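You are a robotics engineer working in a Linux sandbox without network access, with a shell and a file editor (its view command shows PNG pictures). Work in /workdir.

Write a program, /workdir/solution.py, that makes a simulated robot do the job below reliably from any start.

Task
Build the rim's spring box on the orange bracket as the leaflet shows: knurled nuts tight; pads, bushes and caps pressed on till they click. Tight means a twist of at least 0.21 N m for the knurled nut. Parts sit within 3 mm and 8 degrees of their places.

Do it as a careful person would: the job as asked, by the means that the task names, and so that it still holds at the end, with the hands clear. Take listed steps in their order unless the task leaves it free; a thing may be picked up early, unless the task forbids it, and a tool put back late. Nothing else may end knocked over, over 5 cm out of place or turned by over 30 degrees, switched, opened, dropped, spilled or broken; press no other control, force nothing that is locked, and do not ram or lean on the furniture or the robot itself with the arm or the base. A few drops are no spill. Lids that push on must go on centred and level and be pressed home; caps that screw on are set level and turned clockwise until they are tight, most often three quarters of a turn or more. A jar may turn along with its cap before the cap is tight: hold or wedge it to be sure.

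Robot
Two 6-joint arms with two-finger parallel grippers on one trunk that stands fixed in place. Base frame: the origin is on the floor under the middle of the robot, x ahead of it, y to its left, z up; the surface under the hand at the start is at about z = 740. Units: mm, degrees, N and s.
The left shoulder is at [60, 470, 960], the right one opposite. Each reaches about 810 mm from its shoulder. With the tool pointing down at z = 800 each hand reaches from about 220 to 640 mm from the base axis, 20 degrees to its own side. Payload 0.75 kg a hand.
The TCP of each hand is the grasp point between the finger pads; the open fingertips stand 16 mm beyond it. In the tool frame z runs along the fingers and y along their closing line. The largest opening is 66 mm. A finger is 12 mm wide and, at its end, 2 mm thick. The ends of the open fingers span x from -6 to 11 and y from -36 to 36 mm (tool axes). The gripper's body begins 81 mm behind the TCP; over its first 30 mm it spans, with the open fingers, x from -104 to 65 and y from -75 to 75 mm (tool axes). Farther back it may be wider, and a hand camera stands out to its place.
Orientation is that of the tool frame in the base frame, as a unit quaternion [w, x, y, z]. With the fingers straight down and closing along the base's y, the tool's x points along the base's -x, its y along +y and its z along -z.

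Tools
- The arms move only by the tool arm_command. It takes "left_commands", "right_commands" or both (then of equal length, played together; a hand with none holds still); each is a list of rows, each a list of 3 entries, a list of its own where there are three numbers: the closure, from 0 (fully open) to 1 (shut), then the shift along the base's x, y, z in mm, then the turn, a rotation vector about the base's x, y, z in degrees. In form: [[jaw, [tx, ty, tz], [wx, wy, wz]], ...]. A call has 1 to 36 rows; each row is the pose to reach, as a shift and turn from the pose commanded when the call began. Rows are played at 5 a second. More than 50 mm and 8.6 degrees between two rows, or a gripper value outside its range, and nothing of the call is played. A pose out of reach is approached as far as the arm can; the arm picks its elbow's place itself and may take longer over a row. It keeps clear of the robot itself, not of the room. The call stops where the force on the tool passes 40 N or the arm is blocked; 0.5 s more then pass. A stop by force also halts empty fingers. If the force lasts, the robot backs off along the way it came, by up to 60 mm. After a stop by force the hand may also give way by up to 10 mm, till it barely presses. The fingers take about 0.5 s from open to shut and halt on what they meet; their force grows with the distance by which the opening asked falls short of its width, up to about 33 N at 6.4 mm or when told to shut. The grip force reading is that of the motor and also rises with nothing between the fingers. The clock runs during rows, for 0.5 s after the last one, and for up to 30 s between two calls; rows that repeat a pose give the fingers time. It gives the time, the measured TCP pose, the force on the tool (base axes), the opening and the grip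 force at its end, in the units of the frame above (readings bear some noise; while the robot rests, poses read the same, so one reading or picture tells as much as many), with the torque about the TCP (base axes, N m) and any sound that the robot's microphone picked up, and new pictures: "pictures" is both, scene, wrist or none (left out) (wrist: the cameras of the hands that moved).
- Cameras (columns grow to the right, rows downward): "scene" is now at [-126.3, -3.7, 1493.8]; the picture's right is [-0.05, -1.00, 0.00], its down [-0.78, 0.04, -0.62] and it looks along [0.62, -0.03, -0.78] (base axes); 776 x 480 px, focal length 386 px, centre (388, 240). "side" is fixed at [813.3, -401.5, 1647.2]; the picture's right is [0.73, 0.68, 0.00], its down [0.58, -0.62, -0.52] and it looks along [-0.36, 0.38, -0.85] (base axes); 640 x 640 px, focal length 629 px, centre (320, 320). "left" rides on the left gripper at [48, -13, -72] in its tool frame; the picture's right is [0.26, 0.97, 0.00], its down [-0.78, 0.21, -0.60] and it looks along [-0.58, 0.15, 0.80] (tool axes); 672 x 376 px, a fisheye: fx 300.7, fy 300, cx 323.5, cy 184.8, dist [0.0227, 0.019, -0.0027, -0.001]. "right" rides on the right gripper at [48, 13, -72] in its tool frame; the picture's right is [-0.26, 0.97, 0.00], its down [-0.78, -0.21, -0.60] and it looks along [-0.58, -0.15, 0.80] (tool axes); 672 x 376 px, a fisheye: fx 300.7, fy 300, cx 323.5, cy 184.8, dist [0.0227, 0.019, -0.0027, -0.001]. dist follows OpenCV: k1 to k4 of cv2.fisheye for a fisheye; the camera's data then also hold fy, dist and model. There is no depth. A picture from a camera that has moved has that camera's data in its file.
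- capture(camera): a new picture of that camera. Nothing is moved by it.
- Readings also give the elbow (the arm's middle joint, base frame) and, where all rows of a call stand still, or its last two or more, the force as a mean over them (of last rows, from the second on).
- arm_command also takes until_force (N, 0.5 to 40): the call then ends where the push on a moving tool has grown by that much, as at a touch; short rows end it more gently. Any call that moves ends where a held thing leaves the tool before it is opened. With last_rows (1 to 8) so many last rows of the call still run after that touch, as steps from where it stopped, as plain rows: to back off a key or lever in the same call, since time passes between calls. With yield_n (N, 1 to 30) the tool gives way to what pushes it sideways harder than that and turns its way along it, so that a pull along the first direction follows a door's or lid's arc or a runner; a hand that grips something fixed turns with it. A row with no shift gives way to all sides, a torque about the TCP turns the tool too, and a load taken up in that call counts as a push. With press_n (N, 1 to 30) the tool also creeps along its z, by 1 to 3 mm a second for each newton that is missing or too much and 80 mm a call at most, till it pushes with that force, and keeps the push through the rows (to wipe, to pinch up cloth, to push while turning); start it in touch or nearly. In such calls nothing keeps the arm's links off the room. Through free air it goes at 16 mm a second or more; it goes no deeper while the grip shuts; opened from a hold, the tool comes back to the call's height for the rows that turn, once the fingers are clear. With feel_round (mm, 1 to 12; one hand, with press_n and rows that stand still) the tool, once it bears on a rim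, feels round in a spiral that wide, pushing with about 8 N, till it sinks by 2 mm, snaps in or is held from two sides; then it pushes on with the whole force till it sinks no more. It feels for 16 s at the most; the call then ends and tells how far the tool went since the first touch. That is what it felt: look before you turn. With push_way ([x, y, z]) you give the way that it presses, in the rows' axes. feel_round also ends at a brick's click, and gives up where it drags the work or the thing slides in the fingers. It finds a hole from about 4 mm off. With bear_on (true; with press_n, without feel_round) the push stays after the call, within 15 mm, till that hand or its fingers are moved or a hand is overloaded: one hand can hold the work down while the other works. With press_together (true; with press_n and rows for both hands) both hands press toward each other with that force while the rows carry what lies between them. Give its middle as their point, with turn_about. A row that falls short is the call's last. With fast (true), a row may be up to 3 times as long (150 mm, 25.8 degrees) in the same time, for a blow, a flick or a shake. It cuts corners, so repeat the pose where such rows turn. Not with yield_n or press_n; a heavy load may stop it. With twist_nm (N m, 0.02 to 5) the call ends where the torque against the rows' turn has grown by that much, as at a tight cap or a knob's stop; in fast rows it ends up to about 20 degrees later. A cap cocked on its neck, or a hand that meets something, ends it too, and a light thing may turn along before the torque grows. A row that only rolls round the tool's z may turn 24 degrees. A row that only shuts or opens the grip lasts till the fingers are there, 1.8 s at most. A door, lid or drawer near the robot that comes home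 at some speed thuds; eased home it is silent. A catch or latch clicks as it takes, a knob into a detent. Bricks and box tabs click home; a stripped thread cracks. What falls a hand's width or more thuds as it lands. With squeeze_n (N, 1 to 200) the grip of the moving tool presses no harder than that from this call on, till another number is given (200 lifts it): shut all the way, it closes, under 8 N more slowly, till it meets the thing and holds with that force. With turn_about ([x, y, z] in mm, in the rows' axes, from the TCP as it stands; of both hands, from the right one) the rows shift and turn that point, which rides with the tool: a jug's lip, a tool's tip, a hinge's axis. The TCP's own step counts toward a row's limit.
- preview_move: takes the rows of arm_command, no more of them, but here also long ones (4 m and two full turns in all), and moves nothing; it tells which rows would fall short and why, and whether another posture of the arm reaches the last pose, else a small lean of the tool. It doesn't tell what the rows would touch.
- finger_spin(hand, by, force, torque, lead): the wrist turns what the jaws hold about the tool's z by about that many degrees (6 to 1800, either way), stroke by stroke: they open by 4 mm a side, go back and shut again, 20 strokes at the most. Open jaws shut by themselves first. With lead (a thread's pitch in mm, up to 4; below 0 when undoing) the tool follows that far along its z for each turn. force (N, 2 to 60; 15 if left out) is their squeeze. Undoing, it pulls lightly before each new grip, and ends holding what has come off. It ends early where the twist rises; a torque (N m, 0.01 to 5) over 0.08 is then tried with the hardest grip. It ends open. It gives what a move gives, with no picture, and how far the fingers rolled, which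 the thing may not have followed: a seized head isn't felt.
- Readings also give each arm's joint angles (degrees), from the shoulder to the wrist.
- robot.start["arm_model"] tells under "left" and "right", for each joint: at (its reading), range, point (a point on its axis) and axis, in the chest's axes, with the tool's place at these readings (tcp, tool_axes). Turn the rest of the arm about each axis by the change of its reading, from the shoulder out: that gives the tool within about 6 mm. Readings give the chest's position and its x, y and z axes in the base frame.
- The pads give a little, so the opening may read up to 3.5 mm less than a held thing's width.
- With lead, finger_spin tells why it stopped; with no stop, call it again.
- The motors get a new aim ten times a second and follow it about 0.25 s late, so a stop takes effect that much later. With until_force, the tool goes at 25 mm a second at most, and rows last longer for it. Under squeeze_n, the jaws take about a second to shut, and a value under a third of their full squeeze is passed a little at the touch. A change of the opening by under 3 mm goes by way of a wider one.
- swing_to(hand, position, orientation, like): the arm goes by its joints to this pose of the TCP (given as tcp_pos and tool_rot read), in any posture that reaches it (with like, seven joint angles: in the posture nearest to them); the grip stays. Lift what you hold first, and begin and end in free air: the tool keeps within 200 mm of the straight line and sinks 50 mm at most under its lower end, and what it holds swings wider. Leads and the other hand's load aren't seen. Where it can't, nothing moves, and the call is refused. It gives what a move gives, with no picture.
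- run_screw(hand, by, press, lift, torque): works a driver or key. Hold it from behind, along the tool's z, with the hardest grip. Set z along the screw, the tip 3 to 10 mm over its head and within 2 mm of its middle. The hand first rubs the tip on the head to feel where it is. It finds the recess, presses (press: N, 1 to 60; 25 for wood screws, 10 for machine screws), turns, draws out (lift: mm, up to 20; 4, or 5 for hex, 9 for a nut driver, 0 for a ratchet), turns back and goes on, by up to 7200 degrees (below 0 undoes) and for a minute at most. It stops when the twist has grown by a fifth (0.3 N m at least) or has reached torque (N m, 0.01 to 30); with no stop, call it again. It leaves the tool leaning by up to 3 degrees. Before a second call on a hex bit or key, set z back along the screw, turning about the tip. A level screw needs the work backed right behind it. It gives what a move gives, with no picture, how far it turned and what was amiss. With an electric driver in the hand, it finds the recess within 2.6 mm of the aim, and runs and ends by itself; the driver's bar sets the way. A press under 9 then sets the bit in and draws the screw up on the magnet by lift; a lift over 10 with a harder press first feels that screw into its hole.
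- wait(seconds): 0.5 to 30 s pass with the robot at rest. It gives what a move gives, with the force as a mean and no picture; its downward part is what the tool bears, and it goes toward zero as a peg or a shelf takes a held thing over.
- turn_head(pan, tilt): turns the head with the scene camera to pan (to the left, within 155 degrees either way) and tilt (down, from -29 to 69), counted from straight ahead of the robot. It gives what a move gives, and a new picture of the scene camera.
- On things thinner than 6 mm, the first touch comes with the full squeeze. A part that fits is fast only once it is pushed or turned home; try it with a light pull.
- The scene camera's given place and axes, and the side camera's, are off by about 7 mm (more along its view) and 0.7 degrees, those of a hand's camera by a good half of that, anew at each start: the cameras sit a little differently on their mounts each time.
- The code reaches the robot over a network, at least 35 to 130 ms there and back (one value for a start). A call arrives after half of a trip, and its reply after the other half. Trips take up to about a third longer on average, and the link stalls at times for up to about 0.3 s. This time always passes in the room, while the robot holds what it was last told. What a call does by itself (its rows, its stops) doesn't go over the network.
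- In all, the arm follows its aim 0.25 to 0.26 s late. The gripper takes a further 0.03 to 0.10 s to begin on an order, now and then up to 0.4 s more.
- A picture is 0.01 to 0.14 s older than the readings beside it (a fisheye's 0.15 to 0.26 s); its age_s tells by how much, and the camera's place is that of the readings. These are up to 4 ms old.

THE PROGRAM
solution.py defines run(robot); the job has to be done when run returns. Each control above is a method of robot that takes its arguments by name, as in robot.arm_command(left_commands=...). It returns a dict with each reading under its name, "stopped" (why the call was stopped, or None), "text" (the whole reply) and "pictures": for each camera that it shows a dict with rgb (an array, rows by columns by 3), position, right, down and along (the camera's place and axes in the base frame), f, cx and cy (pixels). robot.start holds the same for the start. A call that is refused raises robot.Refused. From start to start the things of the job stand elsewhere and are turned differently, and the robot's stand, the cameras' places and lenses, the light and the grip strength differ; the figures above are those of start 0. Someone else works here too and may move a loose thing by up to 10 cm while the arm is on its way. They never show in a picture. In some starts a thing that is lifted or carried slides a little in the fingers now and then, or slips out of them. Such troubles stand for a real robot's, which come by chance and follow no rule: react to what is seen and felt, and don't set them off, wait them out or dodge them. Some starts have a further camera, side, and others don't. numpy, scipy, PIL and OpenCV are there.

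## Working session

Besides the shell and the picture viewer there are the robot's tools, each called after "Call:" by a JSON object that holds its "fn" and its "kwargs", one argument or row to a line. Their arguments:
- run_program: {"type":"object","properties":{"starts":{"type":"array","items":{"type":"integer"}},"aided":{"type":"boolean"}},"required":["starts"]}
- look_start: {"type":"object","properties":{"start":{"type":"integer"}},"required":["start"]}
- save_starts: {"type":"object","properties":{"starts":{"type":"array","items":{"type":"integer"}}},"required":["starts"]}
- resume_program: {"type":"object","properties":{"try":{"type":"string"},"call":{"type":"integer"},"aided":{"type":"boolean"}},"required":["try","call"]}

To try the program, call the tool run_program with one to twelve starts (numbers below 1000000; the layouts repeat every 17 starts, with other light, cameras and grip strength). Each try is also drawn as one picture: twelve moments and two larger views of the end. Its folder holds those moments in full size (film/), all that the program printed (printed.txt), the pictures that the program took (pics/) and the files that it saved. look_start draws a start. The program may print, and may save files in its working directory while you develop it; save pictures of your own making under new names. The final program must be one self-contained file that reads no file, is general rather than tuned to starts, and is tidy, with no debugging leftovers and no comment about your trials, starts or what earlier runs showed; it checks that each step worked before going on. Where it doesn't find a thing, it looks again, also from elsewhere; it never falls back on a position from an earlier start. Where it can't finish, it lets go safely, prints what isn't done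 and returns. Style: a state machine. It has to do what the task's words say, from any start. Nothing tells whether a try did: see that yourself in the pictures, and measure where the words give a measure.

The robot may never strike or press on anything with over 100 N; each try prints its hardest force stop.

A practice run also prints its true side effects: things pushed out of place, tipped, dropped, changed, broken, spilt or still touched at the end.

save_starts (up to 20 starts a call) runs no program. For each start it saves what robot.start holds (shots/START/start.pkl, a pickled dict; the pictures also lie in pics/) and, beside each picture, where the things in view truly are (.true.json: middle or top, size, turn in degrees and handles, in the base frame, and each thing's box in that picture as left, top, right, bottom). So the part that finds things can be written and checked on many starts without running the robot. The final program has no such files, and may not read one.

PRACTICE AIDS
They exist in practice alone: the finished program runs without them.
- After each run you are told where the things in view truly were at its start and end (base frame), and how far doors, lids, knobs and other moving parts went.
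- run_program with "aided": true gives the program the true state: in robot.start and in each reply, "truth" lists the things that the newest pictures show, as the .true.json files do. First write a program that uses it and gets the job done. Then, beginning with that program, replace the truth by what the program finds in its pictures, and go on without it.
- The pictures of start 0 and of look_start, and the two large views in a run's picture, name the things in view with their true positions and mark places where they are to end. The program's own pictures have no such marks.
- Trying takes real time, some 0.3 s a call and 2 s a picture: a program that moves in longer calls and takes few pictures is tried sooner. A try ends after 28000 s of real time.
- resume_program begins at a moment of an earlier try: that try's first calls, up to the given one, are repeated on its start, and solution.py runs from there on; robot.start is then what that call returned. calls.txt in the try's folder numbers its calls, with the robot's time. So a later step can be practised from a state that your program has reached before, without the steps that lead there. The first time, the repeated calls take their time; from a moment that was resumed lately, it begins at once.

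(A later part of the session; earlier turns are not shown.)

```bash
cd /workdir; wc -l src/*.py dev/*.py; ls runs | tail -5
```

```text
   238 src/a_geometry.py
   204 src/b_vision.py
   162 src/c_kit.py
   299 src/d_arm.py
   144 src/e_world.py
   119 src/f_plans.py
   338 src/g_job.py
    66 dev/base.py
    51 dev/bundle.py
    57 dev/driver1.py
   102 dev/driver2.py
    14 dev/fing0.py
    17 dev/fing1.py
    32 dev/fing2.py
    44 dev/geo1.py
    40 dev/geo2.py
    25 dev/hooks.py
    32 dev/kin.py
    18 dev/lays.py
    17 dev/refit.py
    30 dev/rough.py
    20 dev/show.py
    31 dev/t_bias.py
    13 dev/t_cap.py
    19 dev/t_corr.py
    15 dev/t_hold.py
    13 dev/t_rack.py
    13 dev/t_slide.py
    11 dev/t_survey.py
     6 dev/t_tow.py
    13 dev/tab.py
    24 dev/viz.py
  2227 total
037_start6
037_start7
038_start0
039_start0
040_start0
```

```bash
cd /workdir; cat dev/driver2.py; cat dev/hooks.py; cat L
```

```text
import sys; sys.path.insert(0,'/workdir/src')
from g_job import *
import traceback
RESUME=('034_start0',16,16)
STOP=22
def run(robot):
    try: go(robot)
    except Exception: log(traceback.format_exc())
def bring(j,spot):
    w=j.world
    for k in range(3):
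        p=w.places['bracket']
        if length(p[:2,3]-spot[:2])<12 and abs(heading(p))<5: break
        j.drag(spot); j.survey()
    for h in j.hands.values(): h.bearings.pop('bracket',None)
def first(j,name): return [p for p in j.world.parts if p.name==name and p.site!='bracket'][0]
def put(j,side,name,seat,rise,snap=False,end=-2,nose=0,rim=0):
    h=j.hands[side]; part=first(j,name); clicks=j.link.clicks
    j.hands['left' if side=='right' else 'right'].park()
    if name=='pin': j.rehearse(h,tool_at((-50,-135,45),pointing(90,10)))
    j.pick(h,part,part.kind.holds,seat,rise)
    if name=='rocker': j.tow(h)
    else: h.move(shifted(h.pose,30*UP),pace=6)
    seat=j.carry_to(h,seat,rise)
    j.engage(h,seat,rise,nose)
    if name=='spring': j.nest(h,seat,rim)
    elif name=='keeper': log('short',j.slide(h,seat,4))
    elif j.link.clicks==clicks: log('short',j.slide(h,seat,end))
    if snap: log('clicked',j.press_home(h,seat,rise,clicks))
    j.view(h,4,2); log('at',untwist(j.off_seat(h,seat)))
    j.let_go(h,seat); j.inspect(h,part)
    if name=='keeper': h.opening=42; j.pinch_stack(h,seat); j.inspect(h,part)
def start(j):
    for h in j.hands.values(): h.park()
    for h in j.hands.values(): h.calibrate()
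    j.survey()
def pass_cap(j):
    h=j.hands['right']; part=first(j,'pin cap'); j.hands['left'].park()
    j.pick(h,part,CAP_END_HOLDS)
    h.move(shifted(h.pose,20*UP),pace=6)
    j.lay_down(h,inv(j.world.places['table'])@j.world.places['bracket']@frame((135,-10,9),rot(z=30)@TO_LEFT))
    for k in range(2):
        pic=h.photograph(); keep('cap',pic,[]); j.link.call('wait',seconds=5)
def drive(j):
    pin=[p for p in j.world.parts if p.name=='pin'][0]
    h=j.hands['right']; seat=frame((-50,-64.5,31.3),TO_LEFT)
    j.pick(h,pin,PIN_HEAD_HOLDS,seat,-1,width=18)
    seat,_=best_approach(j.world,h,'bracket',pin,seat,inv(pin.pose))
    log('short',j.slide(h,seat,-8)); j.view(h)
    log('short',j.slide(h,seat,0)); j.view(h); log('at',untwist(j.off_seat(h,seat)))
def cap(j):
    h=j.hands['left']; r=j.hands['right']; part=first(j,'pin cap'); clicks=j.link.clicks
    seat=frame((-50,57,31),TO_LEFT); rise=14
    j.rehearse(h,tool_at((-50,90,45),pointing(-90,28)))
    j.pick(h,part,CAP_SIDE_HOLDS,seat,rise,width=18)
    h.move(shifted(h.pose,30*UP),pace=6)
    seat=j.carry_to(h,seat,rise)
    j.engage(h,seat,rise)
    way=j.world.bearing(r,'bracket').place[:3,1]
    for k in range(12):
        if j.link.clicks>clicks: break
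        f=j.push(h,seat,rise,3)
        if j.link.clicks>clicks: break
        g=r.push(way,3); log('back',g,j.off_seat(r,frame((-50,-64.5,31.3)))[:3,3])
        if min(f,g)>25: break
    log('clicked',j.link.clicks-clicks)
    j.view(h,4,2); log('at',untwist(j.off_seat(h,seat)))
    r.relax(); j.let_go(h,seat); j.inspect(h,part); h.park()
    pin=r.load; j.let_go(r,frame((-50,-64.5,31.3),TO_LEFT),width=18); j.inspect(r,pin)
def nut_try(j):
    h=j.hands['right']; part=first(j,'nut'); seat=frame((*STUDS[0],83.5)); rise=108-83.5
    j.pick(h,part,part.kind.holds,seat,rise)
    h.move(shifted(h.pose,30*UP),pace=6)
    seat=j.carry_to(h,seat,rise)
    j.line_up(h,seat,rise)
    ckpt(j,'nut')
    h.dip(j.off_seat(h,seat)[2,3]-rise+6,h.load.pose[:3,3]); log('dip',j.off_seat(h,seat)[:3,3],h.reading('force'))
    j.feed(h,seat,10); j.push(h,seat,1,4); j.push(h,seat,1,4); j.view(h); log('at',untwist(j.off_seat(h,seat)))
    h.relax()
    for k in range(5):
        r=j.link.call('finger_spin',hand='right',by=720,force=15,torque=0.3,lead=1.5)
        log('SPIN',{a:b for a,b in r.items() if a not in('pictures','text') and not a.startswith(('left','chest'))})
        log('at',untwist(j.off_seat(h,seat)))
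        keep('nut',h.photograph(),[])
        if 'twist' in r['text']: break
    h.command=h.angles; h.opening=45; h.load=None; part.site='bracket'; part.pose=seat
    j.inspect(h,part)
STEPS=[start,lambda j:bring(j,LEFT_SPOT),
  lambda j:put(j,'left','bush',frame((*CORNER_HOLES[0],0)),4,True),lambda j:put(j,'left','bush',frame((*CORNER_HOLES[1],0)),4,True),
  lambda j:put(j,'left','pad',frame((*PEGS[0],4)),8,True),lambda j:put(j,'left','pad',frame((*PEGS[1],4)),8,True),
  lambda j:bring(j,WORK_SPOT),lambda j:put(j,'left','rocker',frame((0,0,20)),88),
  pass_cap,
  lambda j:put(j,'right','pin',frame((-50,-137.5,31.6),TO_LEFT),-52,end=0,nose=135.5),drive,cap,
  lambda j:put(j,'left','cup',frame((*STUDS[0],24)),84),lambda j:put(j,'left','cup',frame((*STUDS[1],24)),84),
  *[lambda j,n=n,z=z,k=k,r=r:put(j,'right',n,frame((*STUDS[k],z)),108-z,rim=r,end=1) for n,z,r in (('spring',28.5,5.5),('keeper',68.5,5),('washer',84.5,0)) for k in (0,1)],
  nut_try,lambda j:put(j,'right','thread cap',frame((*STUDS[0],96)),12,True),
  ]
def go(robot):
    j=restore(robot,*RESUME[:2]) if RESUME else Job(robot)
    for k in range(RESUME[2] if RESUME else 0,min(STOP,len(STEPS))):
        if k in (17,19): continue
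        log('==== STEP',k); STEPS[k](j); ckpt(j,k+1)
"""dev-only logging"""
import pickle, numpy as np, time
np.set_printoptions(precision=1,suppress=True,linewidth=220)
N=[0]; LINK=[None]
def log(*a):
    t=LINK[0].latest['time'] if LINK[0] else 0
    with open('log.txt','a') as f: print(f'[{t:6.1f} #{LINK[0].calls if LINK[0] else 0}]',*a,file=f)
def keep(tag,picture,items,**more):
    N[0]+=1
    name=f'v{N[0]:03d}_{tag.replace(" ","_")}'
    pickle.dump(dict(data=picture.data,gains=picture.gains,items=items,**more),open(name+'.pkl','wb'))
    return name
def ckpt(job,tag):
    l=job.link; r,l.robot=l.robot,None; full=l.latest; l.latest={k:v for k,v in full.items() if k!='pictures'}
    pickle.dump(job,open(f'ck_{tag}.pkl','wb')); l.robot,l.latest=r,full
    log('CKPT',tag,'call',l.calls)
def restore(robot,run,tag):
    import glob
    job=pickle.load(open(glob.glob(f'/workdir/runs/{run}*/ck_{tag}.pkl')[0],'rb')); job.link.robot=robot; LINK[0]=job.link
    import c_kit
    for p in job.world.parts: p.kind=c_kit.KINDS[p.name]
    job.world.places.setdefault('table',c_kit.frame((0,0,740)))
    return job
def said(r):
    return ' | '.join(l for l in r['text'].split('\n') if not l.startswith(('left_','right_','chest','head ','time','left joints','right joints','stops so far')))
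#!/bin/bash
# L run [from-pattern] [grep -v pattern]
f=$(ls -d /workdir/runs/$1*|head -1)/log.txt
sed -n "/${2:-.}/,\$p" $f | sed 's/ spread \[[^]]*\]//; s/  */ /g; s/\[ /[/g; s/ \]/]/g; s/^\[[0-9.]* #\([0-9]*\)\]/\1/' | grep -Ev "${3:-NOTHING}|^ *File|^ *~|^ *\^" | cut -c1-${W:-150}
```

```bash
cd /workdir; cat src/a_geometry.py src/b_vision.py
```

```text
import re

import cv2
import numpy as np
from scipy.linalg import block_diag
from scipy.spatial import ConvexHull
from scipy.spatial.transform import Rotation
import sys; sys.path.insert(0, '/workdir/dev')  #dev
from hooks import log, keep, LINK, ckpt, restore, said  #dev

# ----------------------------------------------------------------------------
# Frames (4 x 4 matrices, mm and degrees)
# ----------------------------------------------------------------------------

UP = np.array([0.0, 0.0, 1.0])


def rot(x=0.0, y=0.0, z=0.0):
    """Rotation matrix of a rotation vector."""
    return Rotation.from_rotvec([x, y, z], degrees=True).as_matrix()


def rotvec(R):
    return Rotation.from_matrix(R).as_rotvec(degrees=True)


def frame(p=(0, 0, 0), R=None):
    T = np.eye(4)
    T[:3, 3] = p
    if R is not None:
        T[:3, :3] = R
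    return T


def inv(T):
    return frame(-T[:3, :3].T @ T[:3, 3], T[:3, :3].T)


def carry(T, points):
    """Points given in frame T, expressed in its parent."""
    return np.asarray(points, float) @ T[:3, :3].T + T[:3, 3]


def shifted(T, d):
    """T moved along its parent's axes."""
    return frame(T[:3, 3] + d, T[:3, :3])


def twist(v):
    """Frame of a shift v[:3] and a turn v[3:]."""
    return frame(v[:3], rot(*v[3:]))


def untwist(T):
    return np.r_[T[:3, 3], rotvec(T[:3, :3])]


def offset_of(goal, T):
    """The shift and turn, in the parent's axes, that take T to goal."""
    return np.r_[goal[:3, 3] - T[:3, 3], rotvec(goal[:3, :3] @ T[:3, :3].T)]


def between(a, b, share):
    step = offset_of(b, a) * share
    return frame(a[:3, 3] + step[:3], rot(*step[3:]) @ a[:3, :3])


def heading(T):
    return np.degrees(np.arctan2(T[1, 0], T[0, 0]))


def wrap(angle):
    return (angle + 180.0) % 360.0 - 180.0


def unit(v):
    v = np.asarray(v, float)
    return v / np.maximum(np.linalg.norm(v, axis=-1, keepdims=True), 1e-9)


def length(v):
    return float(np.linalg.norm(v))


# ----------------------------------------------------------------------------
# Solids. outline() gives rows of: point, tangent, outward direction, is-silhouette
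# ----------------------------------------------------------------------------

def outline_rows(points, tangent, outward, silhouette):
    n = len(points)
    return np.c_[points, np.broadcast_to(tangent, (n, 3)), np.broadcast_to(outward, (n, 3)),
                 np.broadcast_to(silhouette, n)]


def spaced(size, step):
    """Fractions that divide a length evenly, its ends left out."""
    n = max(1, int(size / step))
    return (np.arange(n) + 0.5) / n


class Hull:
    """Convex solid round some points."""

    def __init__(self, paint, points):
        self.paint = paint
        self.pose = np.eye(4)
        self.corners = points = np.asarray(points, float)
        hull = ConvexHull(points)
        self.planes = np.unique(hull.equations.round(6), axis=0)
        self.edges = []
        for i, others in enumerate(hull.neighbors):
            for j in others[others > i]:
                n1, n2 = hull.equations[i, :3], hull.equations[j, :3]
                if n1 @ n2 < 0.999:
                    a, b = points[np.intersect1d(hull.simplices[i], hull.simplices[j])]
                    self.edges.append((a, b, n1, n2))

    def entry(self, eye, rays):
        slope = rays @ self.planes[:, :3].T
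        slope[np.abs(slope) < 1e-9] = 1e-9
        t = -(self.planes[:, :3] @ eye + self.planes[:, 3]) / slope
        near = np.where(slope < 0, t, -np.inf).max(1)
        far = np.where(slope > 0, t, np.inf).min(1)
        return np.where((near < far) & (near > 0), near, np.inf)

    def distance(self, points):
        return (points @ self.planes[:, :3].T + self.planes[:, 3]).max(-1)

    def outline(self, eye, step):
        rows = [np.zeros((0, 10))]
        for a, b, n1, n2 in self.edges:
            front1, front2 = n1 @ (eye - a) > 0, n2 @ (eye - a) > 0
            if front1 or front2:
                points = a + np.outer(spaced(length(b - a), step), b - a)
                rows.append(outline_rows(points, unit(b - a), unit(n1 + n2), front1 != front2))
        return np.vstack(rows)


class Round:
    """Cylinder along the z of its pose, from z0 to z1; one can look into its top within mouth."""

    def __init__(self, paint, radius, z0, z1, pose=None, mouth=0.0, bevel=0.0):
        self.paint, self.radius, self.z0, self.z1 = paint, radius, z0, z1
        self.mouth, self.bevel = mouth, bevel
        self.pose = np.eye(4) if pose is None else pose
        self.corners = np.vstack([self.rim(radius) * radius + z * UP for z in (z0, z1)])

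    def entry(self, eye, rays):
        a = np.maximum((rays[:, :2] ** 2).sum(1), 1e-12)
        b = rays[:, :2] @ eye[:2]
        square = b * b - a * (eye[:2] @ eye[:2] - self.radius ** 2)
        root = np.sqrt(np.maximum(square, 0))
        slope = np.where(np.abs(rays[:, 2]) < 1e-9, 1e-9, rays[:, 2])
        t0, t1 = (self.z0 - eye[2]) / slope, (self.z1 - eye[2]) / slope
        near = np.maximum((-b - root) / a, np.minimum(t0, t1))
        far = np.minimum((-b + root) / a, np.maximum(t0, t1))
        beside_mouth = np.linalg.norm(eye[:2] + near[:, None] * rays[:, :2], axis=1) >= self.mouth
        return np.where((square > 0) & (near < far) & (near > 0) & beside_mouth, near, np.inf)

    def distance(self, points):
        return np.maximum(np.linalg.norm(points[..., :2], axis=-1) - self.radius,
                          np.maximum(self.z0 - points[..., 2], points[..., 2] - self.z1))

    def rim(self, step):
        angle = 2 * np.pi * spaced(max(2 * np.pi * self.radius, 16 * step), step)
        return np.c_[np.cos(angle), np.sin(angle), 0 * angle]

    def outline(self, eye, step):
        radial = self.rim(step)
        side_seen = radial @ eye > self.radius
        rows = []
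        for z, way in ((self.z0, -1), (self.z1, 1)):
            face_seen = way * (eye[2] - z) > 0
            corner = unit(radial + way * UP)
            grazing = unit(abs(eye[2] - z) * radial + np.outer(np.abs(radial @ eye - self.radius), way * UP))
            normal = np.where((side_seen != face_seen)[:, None], grazing, corner)
            points = radial * self.radius + z * UP + self.bevel * (normal - np.sqrt(2) * corner)
            ring = outline_rows(points, np.cross(UP, radial), corner, side_seen != face_seen)
            rows.append(ring[side_seen | face_seen])
        distance = length(eye[:2])
        if distance > self.radius:
            heights = self.z0 + (self.z1 - self.z0) * spaced(self.z1 - self.z0, step)
            for way in (-1, 1):
                angle = np.arctan2(eye[1], eye[0]) + way * np.arccos(self.radius / distance)
                out = np.array([np.cos(angle), np.sin(angle), 0])
                rows.append(outline_rows(out * self.radius + np.outer(heights, UP), UP, out, True))
        return np.vstack(rows)


class Hole(Round):
    """Mouth of a hole in a face that looks along the z of its pose."""

    def __init__(self, paint, radius, z, pose=None):
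        super().__init__(paint, radius, z, z, pose)

    def entry(self, eye, rays):
        return np.full(len(rays), np.inf)

    def distance(self, points):
        return np.full(points.shape[:-1], np.inf)

    def outline(self, eye, step):
        radial = self.rim(step)
        rows = outline_rows(radial * self.radius + self.z0 * UP, np.cross(UP, radial), -radial,
                            radial @ eye > self.radius)
        return rows if eye[2] > self.z0 else rows[:0]


def box(paint, xs, ys, zs):
    return Hull(paint, [(x, y, z) for x in xs for y in ys for z in zs])


def placed(solids, T):
    """Copies of solids, moved by T."""
    copies = []
    for solid in solids:
        twin = object.__new__(type(solid))
        twin.__dict__.update(solid.__dict__, pose=T @ solid.pose)
        copies.append(twin)
    return copies


def first_hit(solids, eye, rays):
    """Distance to the first solid along each ray, and that solid's index."""
    depth = []
    for solid in solids:
        back = inv(solid.pose)
        depth.append(solid.entry(carry(back, eye), rays @ back[:3, :3].T))
    return np.min(depth, 0), np.argmin(depth, 0)


def corners_of(solids):
    return np.vstack([carry(solid.pose, solid.corners) for solid in solids])


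def clearance(solids, points):
    """Least distance from the solids to each set of points (the last but one axis)."""
    return np.min([s.distance(carry(inv(s.pose), points)).min(-1) for s in solids], 0)
from a_geometry import *  #dev

# ----------------------------------------------------------------------------
# Pictures
# ----------------------------------------------------------------------------

def ramp(value, low, high):
    return np.clip((value - low) / (high - low), 0, 1)


def grey_gains(rgb):
    """Channel gains that make the picture's prevailing grey neutral."""
    pixels = rgb[::3, ::3].reshape(-1, 3).astype(float)
    pixels = pixels[(pixels.mean(1) > 70) & (pixels.max(1) < 245)]
    tint = pixels / pixels.mean(1, keepdims=True)
    middle = np.median(tint, 0)
    for width in (0.15, 0.08):
        middle = np.median(tint[np.abs(tint - middle).max(1) < width], 0)
    return 1 / middle


class Picture:
    """A picture with its lens and the camera's pose as the robot tells it."""

    def __init__(self, data, gains):
        self.data = data
        self.gains = gains  #dev
        self.rgb = cv2.GaussianBlur(data['rgb'].astype(np.float32), (0, 0), 0.7) * np.float32(gains)
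        self.rgb *= np.clip(120 / max(np.percentile(self.rgb[::4, ::4].mean(2), 75), 1), 0.65, 1.4)
        self.height, self.width = self.rgb.shape[:2]
        axes = Rotation.from_matrix(np.c_[data['right'], data['down'], data['along']])
        self.told = frame(data['position'], axes.as_matrix())
        self.fisheye = data.get('model') == 'fisheye'
        self.focal = np.array([data['f'], data.get('fy', data['f'])])
        self.centre = np.array([data['cx'], data['cy']]) - 0.5
        self.maps = {}

    def project(self, points):
        """Pixels of points in the camera's frame."""
        points = np.asarray(points, float)
        if not self.fisheye:
            return points[..., :2] / np.maximum(points[..., 2:], 1e-3) * self.focal + self.centre
        aside = np.maximum(np.linalg.norm(points[..., :2], axis=-1, keepdims=True), 1e-9)
        angle = np.minimum(np.arctan2(aside, points[..., 2:]), 1.5)
        bent = angle * np.polyval(np.r_[self.data['dist'][::-1], 1], angle ** 2)
        return points[..., :2] * (bent / aside) * self.focal + self.centre

    def shows(self, pixels, margin=3):
        inside = ((pixels > margin) & (pixels < np.array([self.width, self.height]) - 1 - margin)).all(-1)
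        if self.fisheye:
            inside &= np.linalg.norm(pixels - self.centre, axis=-1) < 1.08 * self.focal[0]
        return inside

    def likeness(self, paint):
        """How much each pixel looks like a paint, from 0 to 1."""
        if paint not in self.maps:
            r, g, b = np.moveaxis(self.rgb, -1, 0)
            total = r + g + b + 20
            self.maps[paint] = np.float32(PAINTS[paint]((r - g) / total, (g - b) / total, total / 3))
        return self.maps[paint]


# Each paint as a function of warmth (red over green), yellowness (green over blue) and brightness.
PAINTS = {
    'orange': lambda w, y, v: ramp(w, 0.13, 0.25) * ramp(y, 0.0, 0.05),
    'red': lambda w, y, v: ramp(w, 0.18, 0.32) * ramp(y, 0.09, 0.04),
    'blue': lambda w, y, v: ramp(y, -0.05, -0.13),
    'wood': lambda w, y, v: ramp(y, 0.04, 0.10) * ramp(w, 0.22, 0.16) * ramp(w, 0.0, 0.04),
    'brass': lambda w, y, v: ramp(y - w, 0.07, 0.14),
    'steel': lambda w, y, v: ramp(w + y, 0.14, 0.03) * ramp(v, 40, 70) * ramp(y, -0.14, -0.07),
    'white': lambda w, y, v: ramp(np.abs(w) + np.abs(y), 0.14, 0.05) * (0.7 * ramp(v, 35, 65) + 0.3 * ramp(v, 90, 170)),
    'black': lambda w, y, v: ramp(v, 90, 60) * ramp(np.abs(w) + np.abs(y), 0.22, 0.12),
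    'finger': lambda w, y, v: ramp(v, 100, 55),
}
# These take on the colours round them, so their edges count whatever the colour.
SHINY = ('steel', 'brass', 'white')


def sample(image, pixels):
    pixels = np.float32(pixels)
    return cv2.remap(image, pixels[..., 0], pixels[..., 1], cv2.INTER_LINEAR,
                     borderMode=cv2.BORDER_REPLICATE)


# ----------------------------------------------------------------------------
# Fitting a model's edges to a picture
# ----------------------------------------------------------------------------

class Edges:
    """The edge points of a model that a camera should see, with what hides them taken out."""

    def __init__(self, picture, solids, pose, hiders=(), step=2.0):
        eye = inv(pose)[:3, 3]
        rows, paints, holes = [], [], []
        for solid in solids:
            part = solid.outline(carry(inv(solid.pose), eye), step)
            R = solid.pose[:3, :3]
            rows.append(np.c_[carry(solid.pose, part[:, :3]), part[:, 3:6] @ R.T, part[:, 6:9] @ R.T, part[:, 9]])
            paints += [solid.paint] * len(part)
            holes += [isinstance(solid, Hole) and solid.paint in SHINY] * len(part)
        rows, paints = np.vstack(rows), np.array(paints)
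        everything = list(solids) + placed(hiders, inv(pose))
        sight = rows[:, :3] - eye
        distance = np.linalg.norm(sight, axis=1)
        across = unit(np.cross(rows[:, 3:6], sight))
        across *= np.sign((across * rows[:, 6:9]).sum(1) + 1e-9)[:, None]
        shown = first_hit(everything, eye, unit(sight))[0] > distance - 1.4
        shown &= picture.shows(picture.project(carry(pose, rows[:, :3])))
        depth, index = first_hit(everything, eye, unit(unit(sight) + 0.008 * across))
        behind = np.where(np.isfinite(depth), np.array([s.paint for s in everything])[index], '')
        shown &= (behind != 'finger') | ~np.isin(paints, ('black', 'finger'))
        self.points, self.tangents, self.across = rows[shown, :3], rows[shown, 3:6], across[shown]
        self.paints, self.holes = paints[shown], np.array(holes)[shown]
        self.bold = (behind != paints)[shown] & (rows[shown, 9] > 0)

    def in_picture(self, picture, pose):
        """Pixel of each point, and the outward normal there."""
        pixels = picture.project(carry(pose, self.points))
        along = unit(picture.project(carry(pose, self.points + 0.1 * self.tangents)) - pixels)
        normals = np.c_[-along[:, 1], along[:, 0]]
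        outward = picture.project(carry(pose, self.points + 0.1 * self.across)) - pixels
        return pixels, normals * np.sign((normals * outward).sum(1) + 1e-12)[:, None]

    def paint_along(self, picture, pixels):
        values = np.zeros(pixels.shape[:-1], np.float32)
        for paint in set(self.paints):
            mine = self.paints == paint
            values[mine] = sample(picture.likeness(paint), pixels[mine])
        return values

    def match(self, picture, pose, reach):
        """Look across each point for the picture's edge: its pixel, the normal and a weight."""
        pixels, normals = self.in_picture(picture, pose)
        offsets = np.arange(-reach - 2, reach + 3)
        line = pixels[:, None] + offsets[:, None] * normals[:, None]
        aside = np.c_[normals[:, 1], -normals[:, 0]][:, None]
        colour = sum(sample(picture.rgb, line + k * aside) for k in (-1, 0, 1)) / 3
        paint = self.paint_along(picture, line)
        slope = np.linalg.norm(colour[:, 2:] - colour[:, :-2], axis=2)
        before, here, after = slope[:, :-2], slope[:, 1:-1], slope[:, 2:]
        inner, outer = paint[:, :-4], paint[:, 4:]
        vague = np.isin(self.paints, SHINY)[:, None] * (0.15 if reach <= 6 else 0.05)
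        fitting = np.where(self.bold[:, None], np.maximum(inner - outer, 0) + 0.12 * inner + vague,
                           (0.4 * np.minimum(inner, outer) + vague) * (reach <= 4 + 2 * self.holes)[:, None])
        score = fitting * here / (here + 25) * ((here >= before) & (here > after) & (here > 5))
        score *= picture.shows(line[:, 2:-2], 1)
        best = np.argmax(score * np.exp(-0.5 * (offsets[2:-2] / reach) ** 2), 1)
        pick = np.arange(len(best)), best
        bend = np.minimum(before[pick] - 2 * here[pick] + after[pick], -1e-3)
        found = offsets[2:-2][best] + np.clip(0.5 * (before[pick] - after[pick]) / bend, -0.5, 0.5)
        return pixels + found[:, None] * normals, normals, score[pick] * (1 + 3 * self.holes)


class Fit:
    """Pose of a model in the camera's frame, refined from a guess on the picture's edges.

    slack is the guess's uncertainty along and about the model's own axes. share tells how
    much of the outline was found again, and spread how uncertain the result still is.
    """

    def __init__(self, picture, solids, guess, slack, hiders=(), reaches=(12, 7, 4, 3), step=2.0, start=None):
        self.pose, self.share, self.count = guess if start is None else start, 0.0, 0
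        slack = np.maximum(np.asarray(slack, float), 1e-3)
        self.spread = slack
        state = untwist(inv(guess) @ self.pose)
        for reach in reaches:
            edges = Edges(picture, solids, self.pose, hiders, step)
            if edges.bold.sum() < 8:
                self.share = 0.0
                return
            targets, normals, weights = edges.match(picture, self.pose, reach)

            def misses(v):
                return ((picture.project(carry(guess @ twist(v), edges.points)) - targets) * normals).sum(1)

            for width in (reach, reach / 2, reach / 3, reach / 4):
                miss = misses(state)
                slopes = np.transpose([(misses(state + 0.01 * e) - miss) / 0.01 for e in np.eye(6)])
                trust = 0.5 * weights / (1 + (miss / max(width, 0.7)) ** 2) ** 2
                normal = slopes.T @ (trust[:, None] * slopes) + np.diag(slack ** -2)
                state -= np.linalg.solve(normal, slopes.T @ (trust * miss) + state / slack ** 2)
            self.pose = guess @ twist(state)
        agreed = (np.abs(misses(state)) < 1.5) & (weights > 0.04)
        self.count = int((agreed & edges.bold).sum())
        self.share = self.count / edges.bold.sum()
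        self.spread = np.sqrt(np.diag(np.linalg.inv(normal)))


def best_guess(picture, solids, guess, moves, hiders=(), step=4.0, gap=3.0):
    """Of some moves of a model (in its own frame), the one whose outline best parts paint from ground."""
    edges = Edges(picture, solids, guess, hiders, step)
    if edges.bold.sum() < 8:
        return guess, 0.0
    _, normals = edges.in_picture(picture, guess)
    poses = guess @ np.asarray(moves)
    points = np.einsum('mij,nj->nmi', poses[:, :3, :3], edges.points) + poses[:, :3, 3]
    pixels = picture.project(points)
    contrast = sum(edges.paint_along(picture, pixels - k * gap * normals[:, None])
                   - edges.paint_along(picture, pixels + k * gap * normals[:, None]) for k in (1, 2)) / 2
    step = np.linalg.norm(sample(picture.rgb, pixels - gap * normals[:, None])
                          - sample(picture.rgb, pixels + gap * normals[:, None]), axis=-1)
    contrast += 0.6 * np.isin(edges.paints, SHINY)[:, None] * step / (step + 25)
    scores = (contrast * picture.shows(pixels))[edges.bold].mean(0)
    return poses[np.argmax(scores)], float(scores.max())
```

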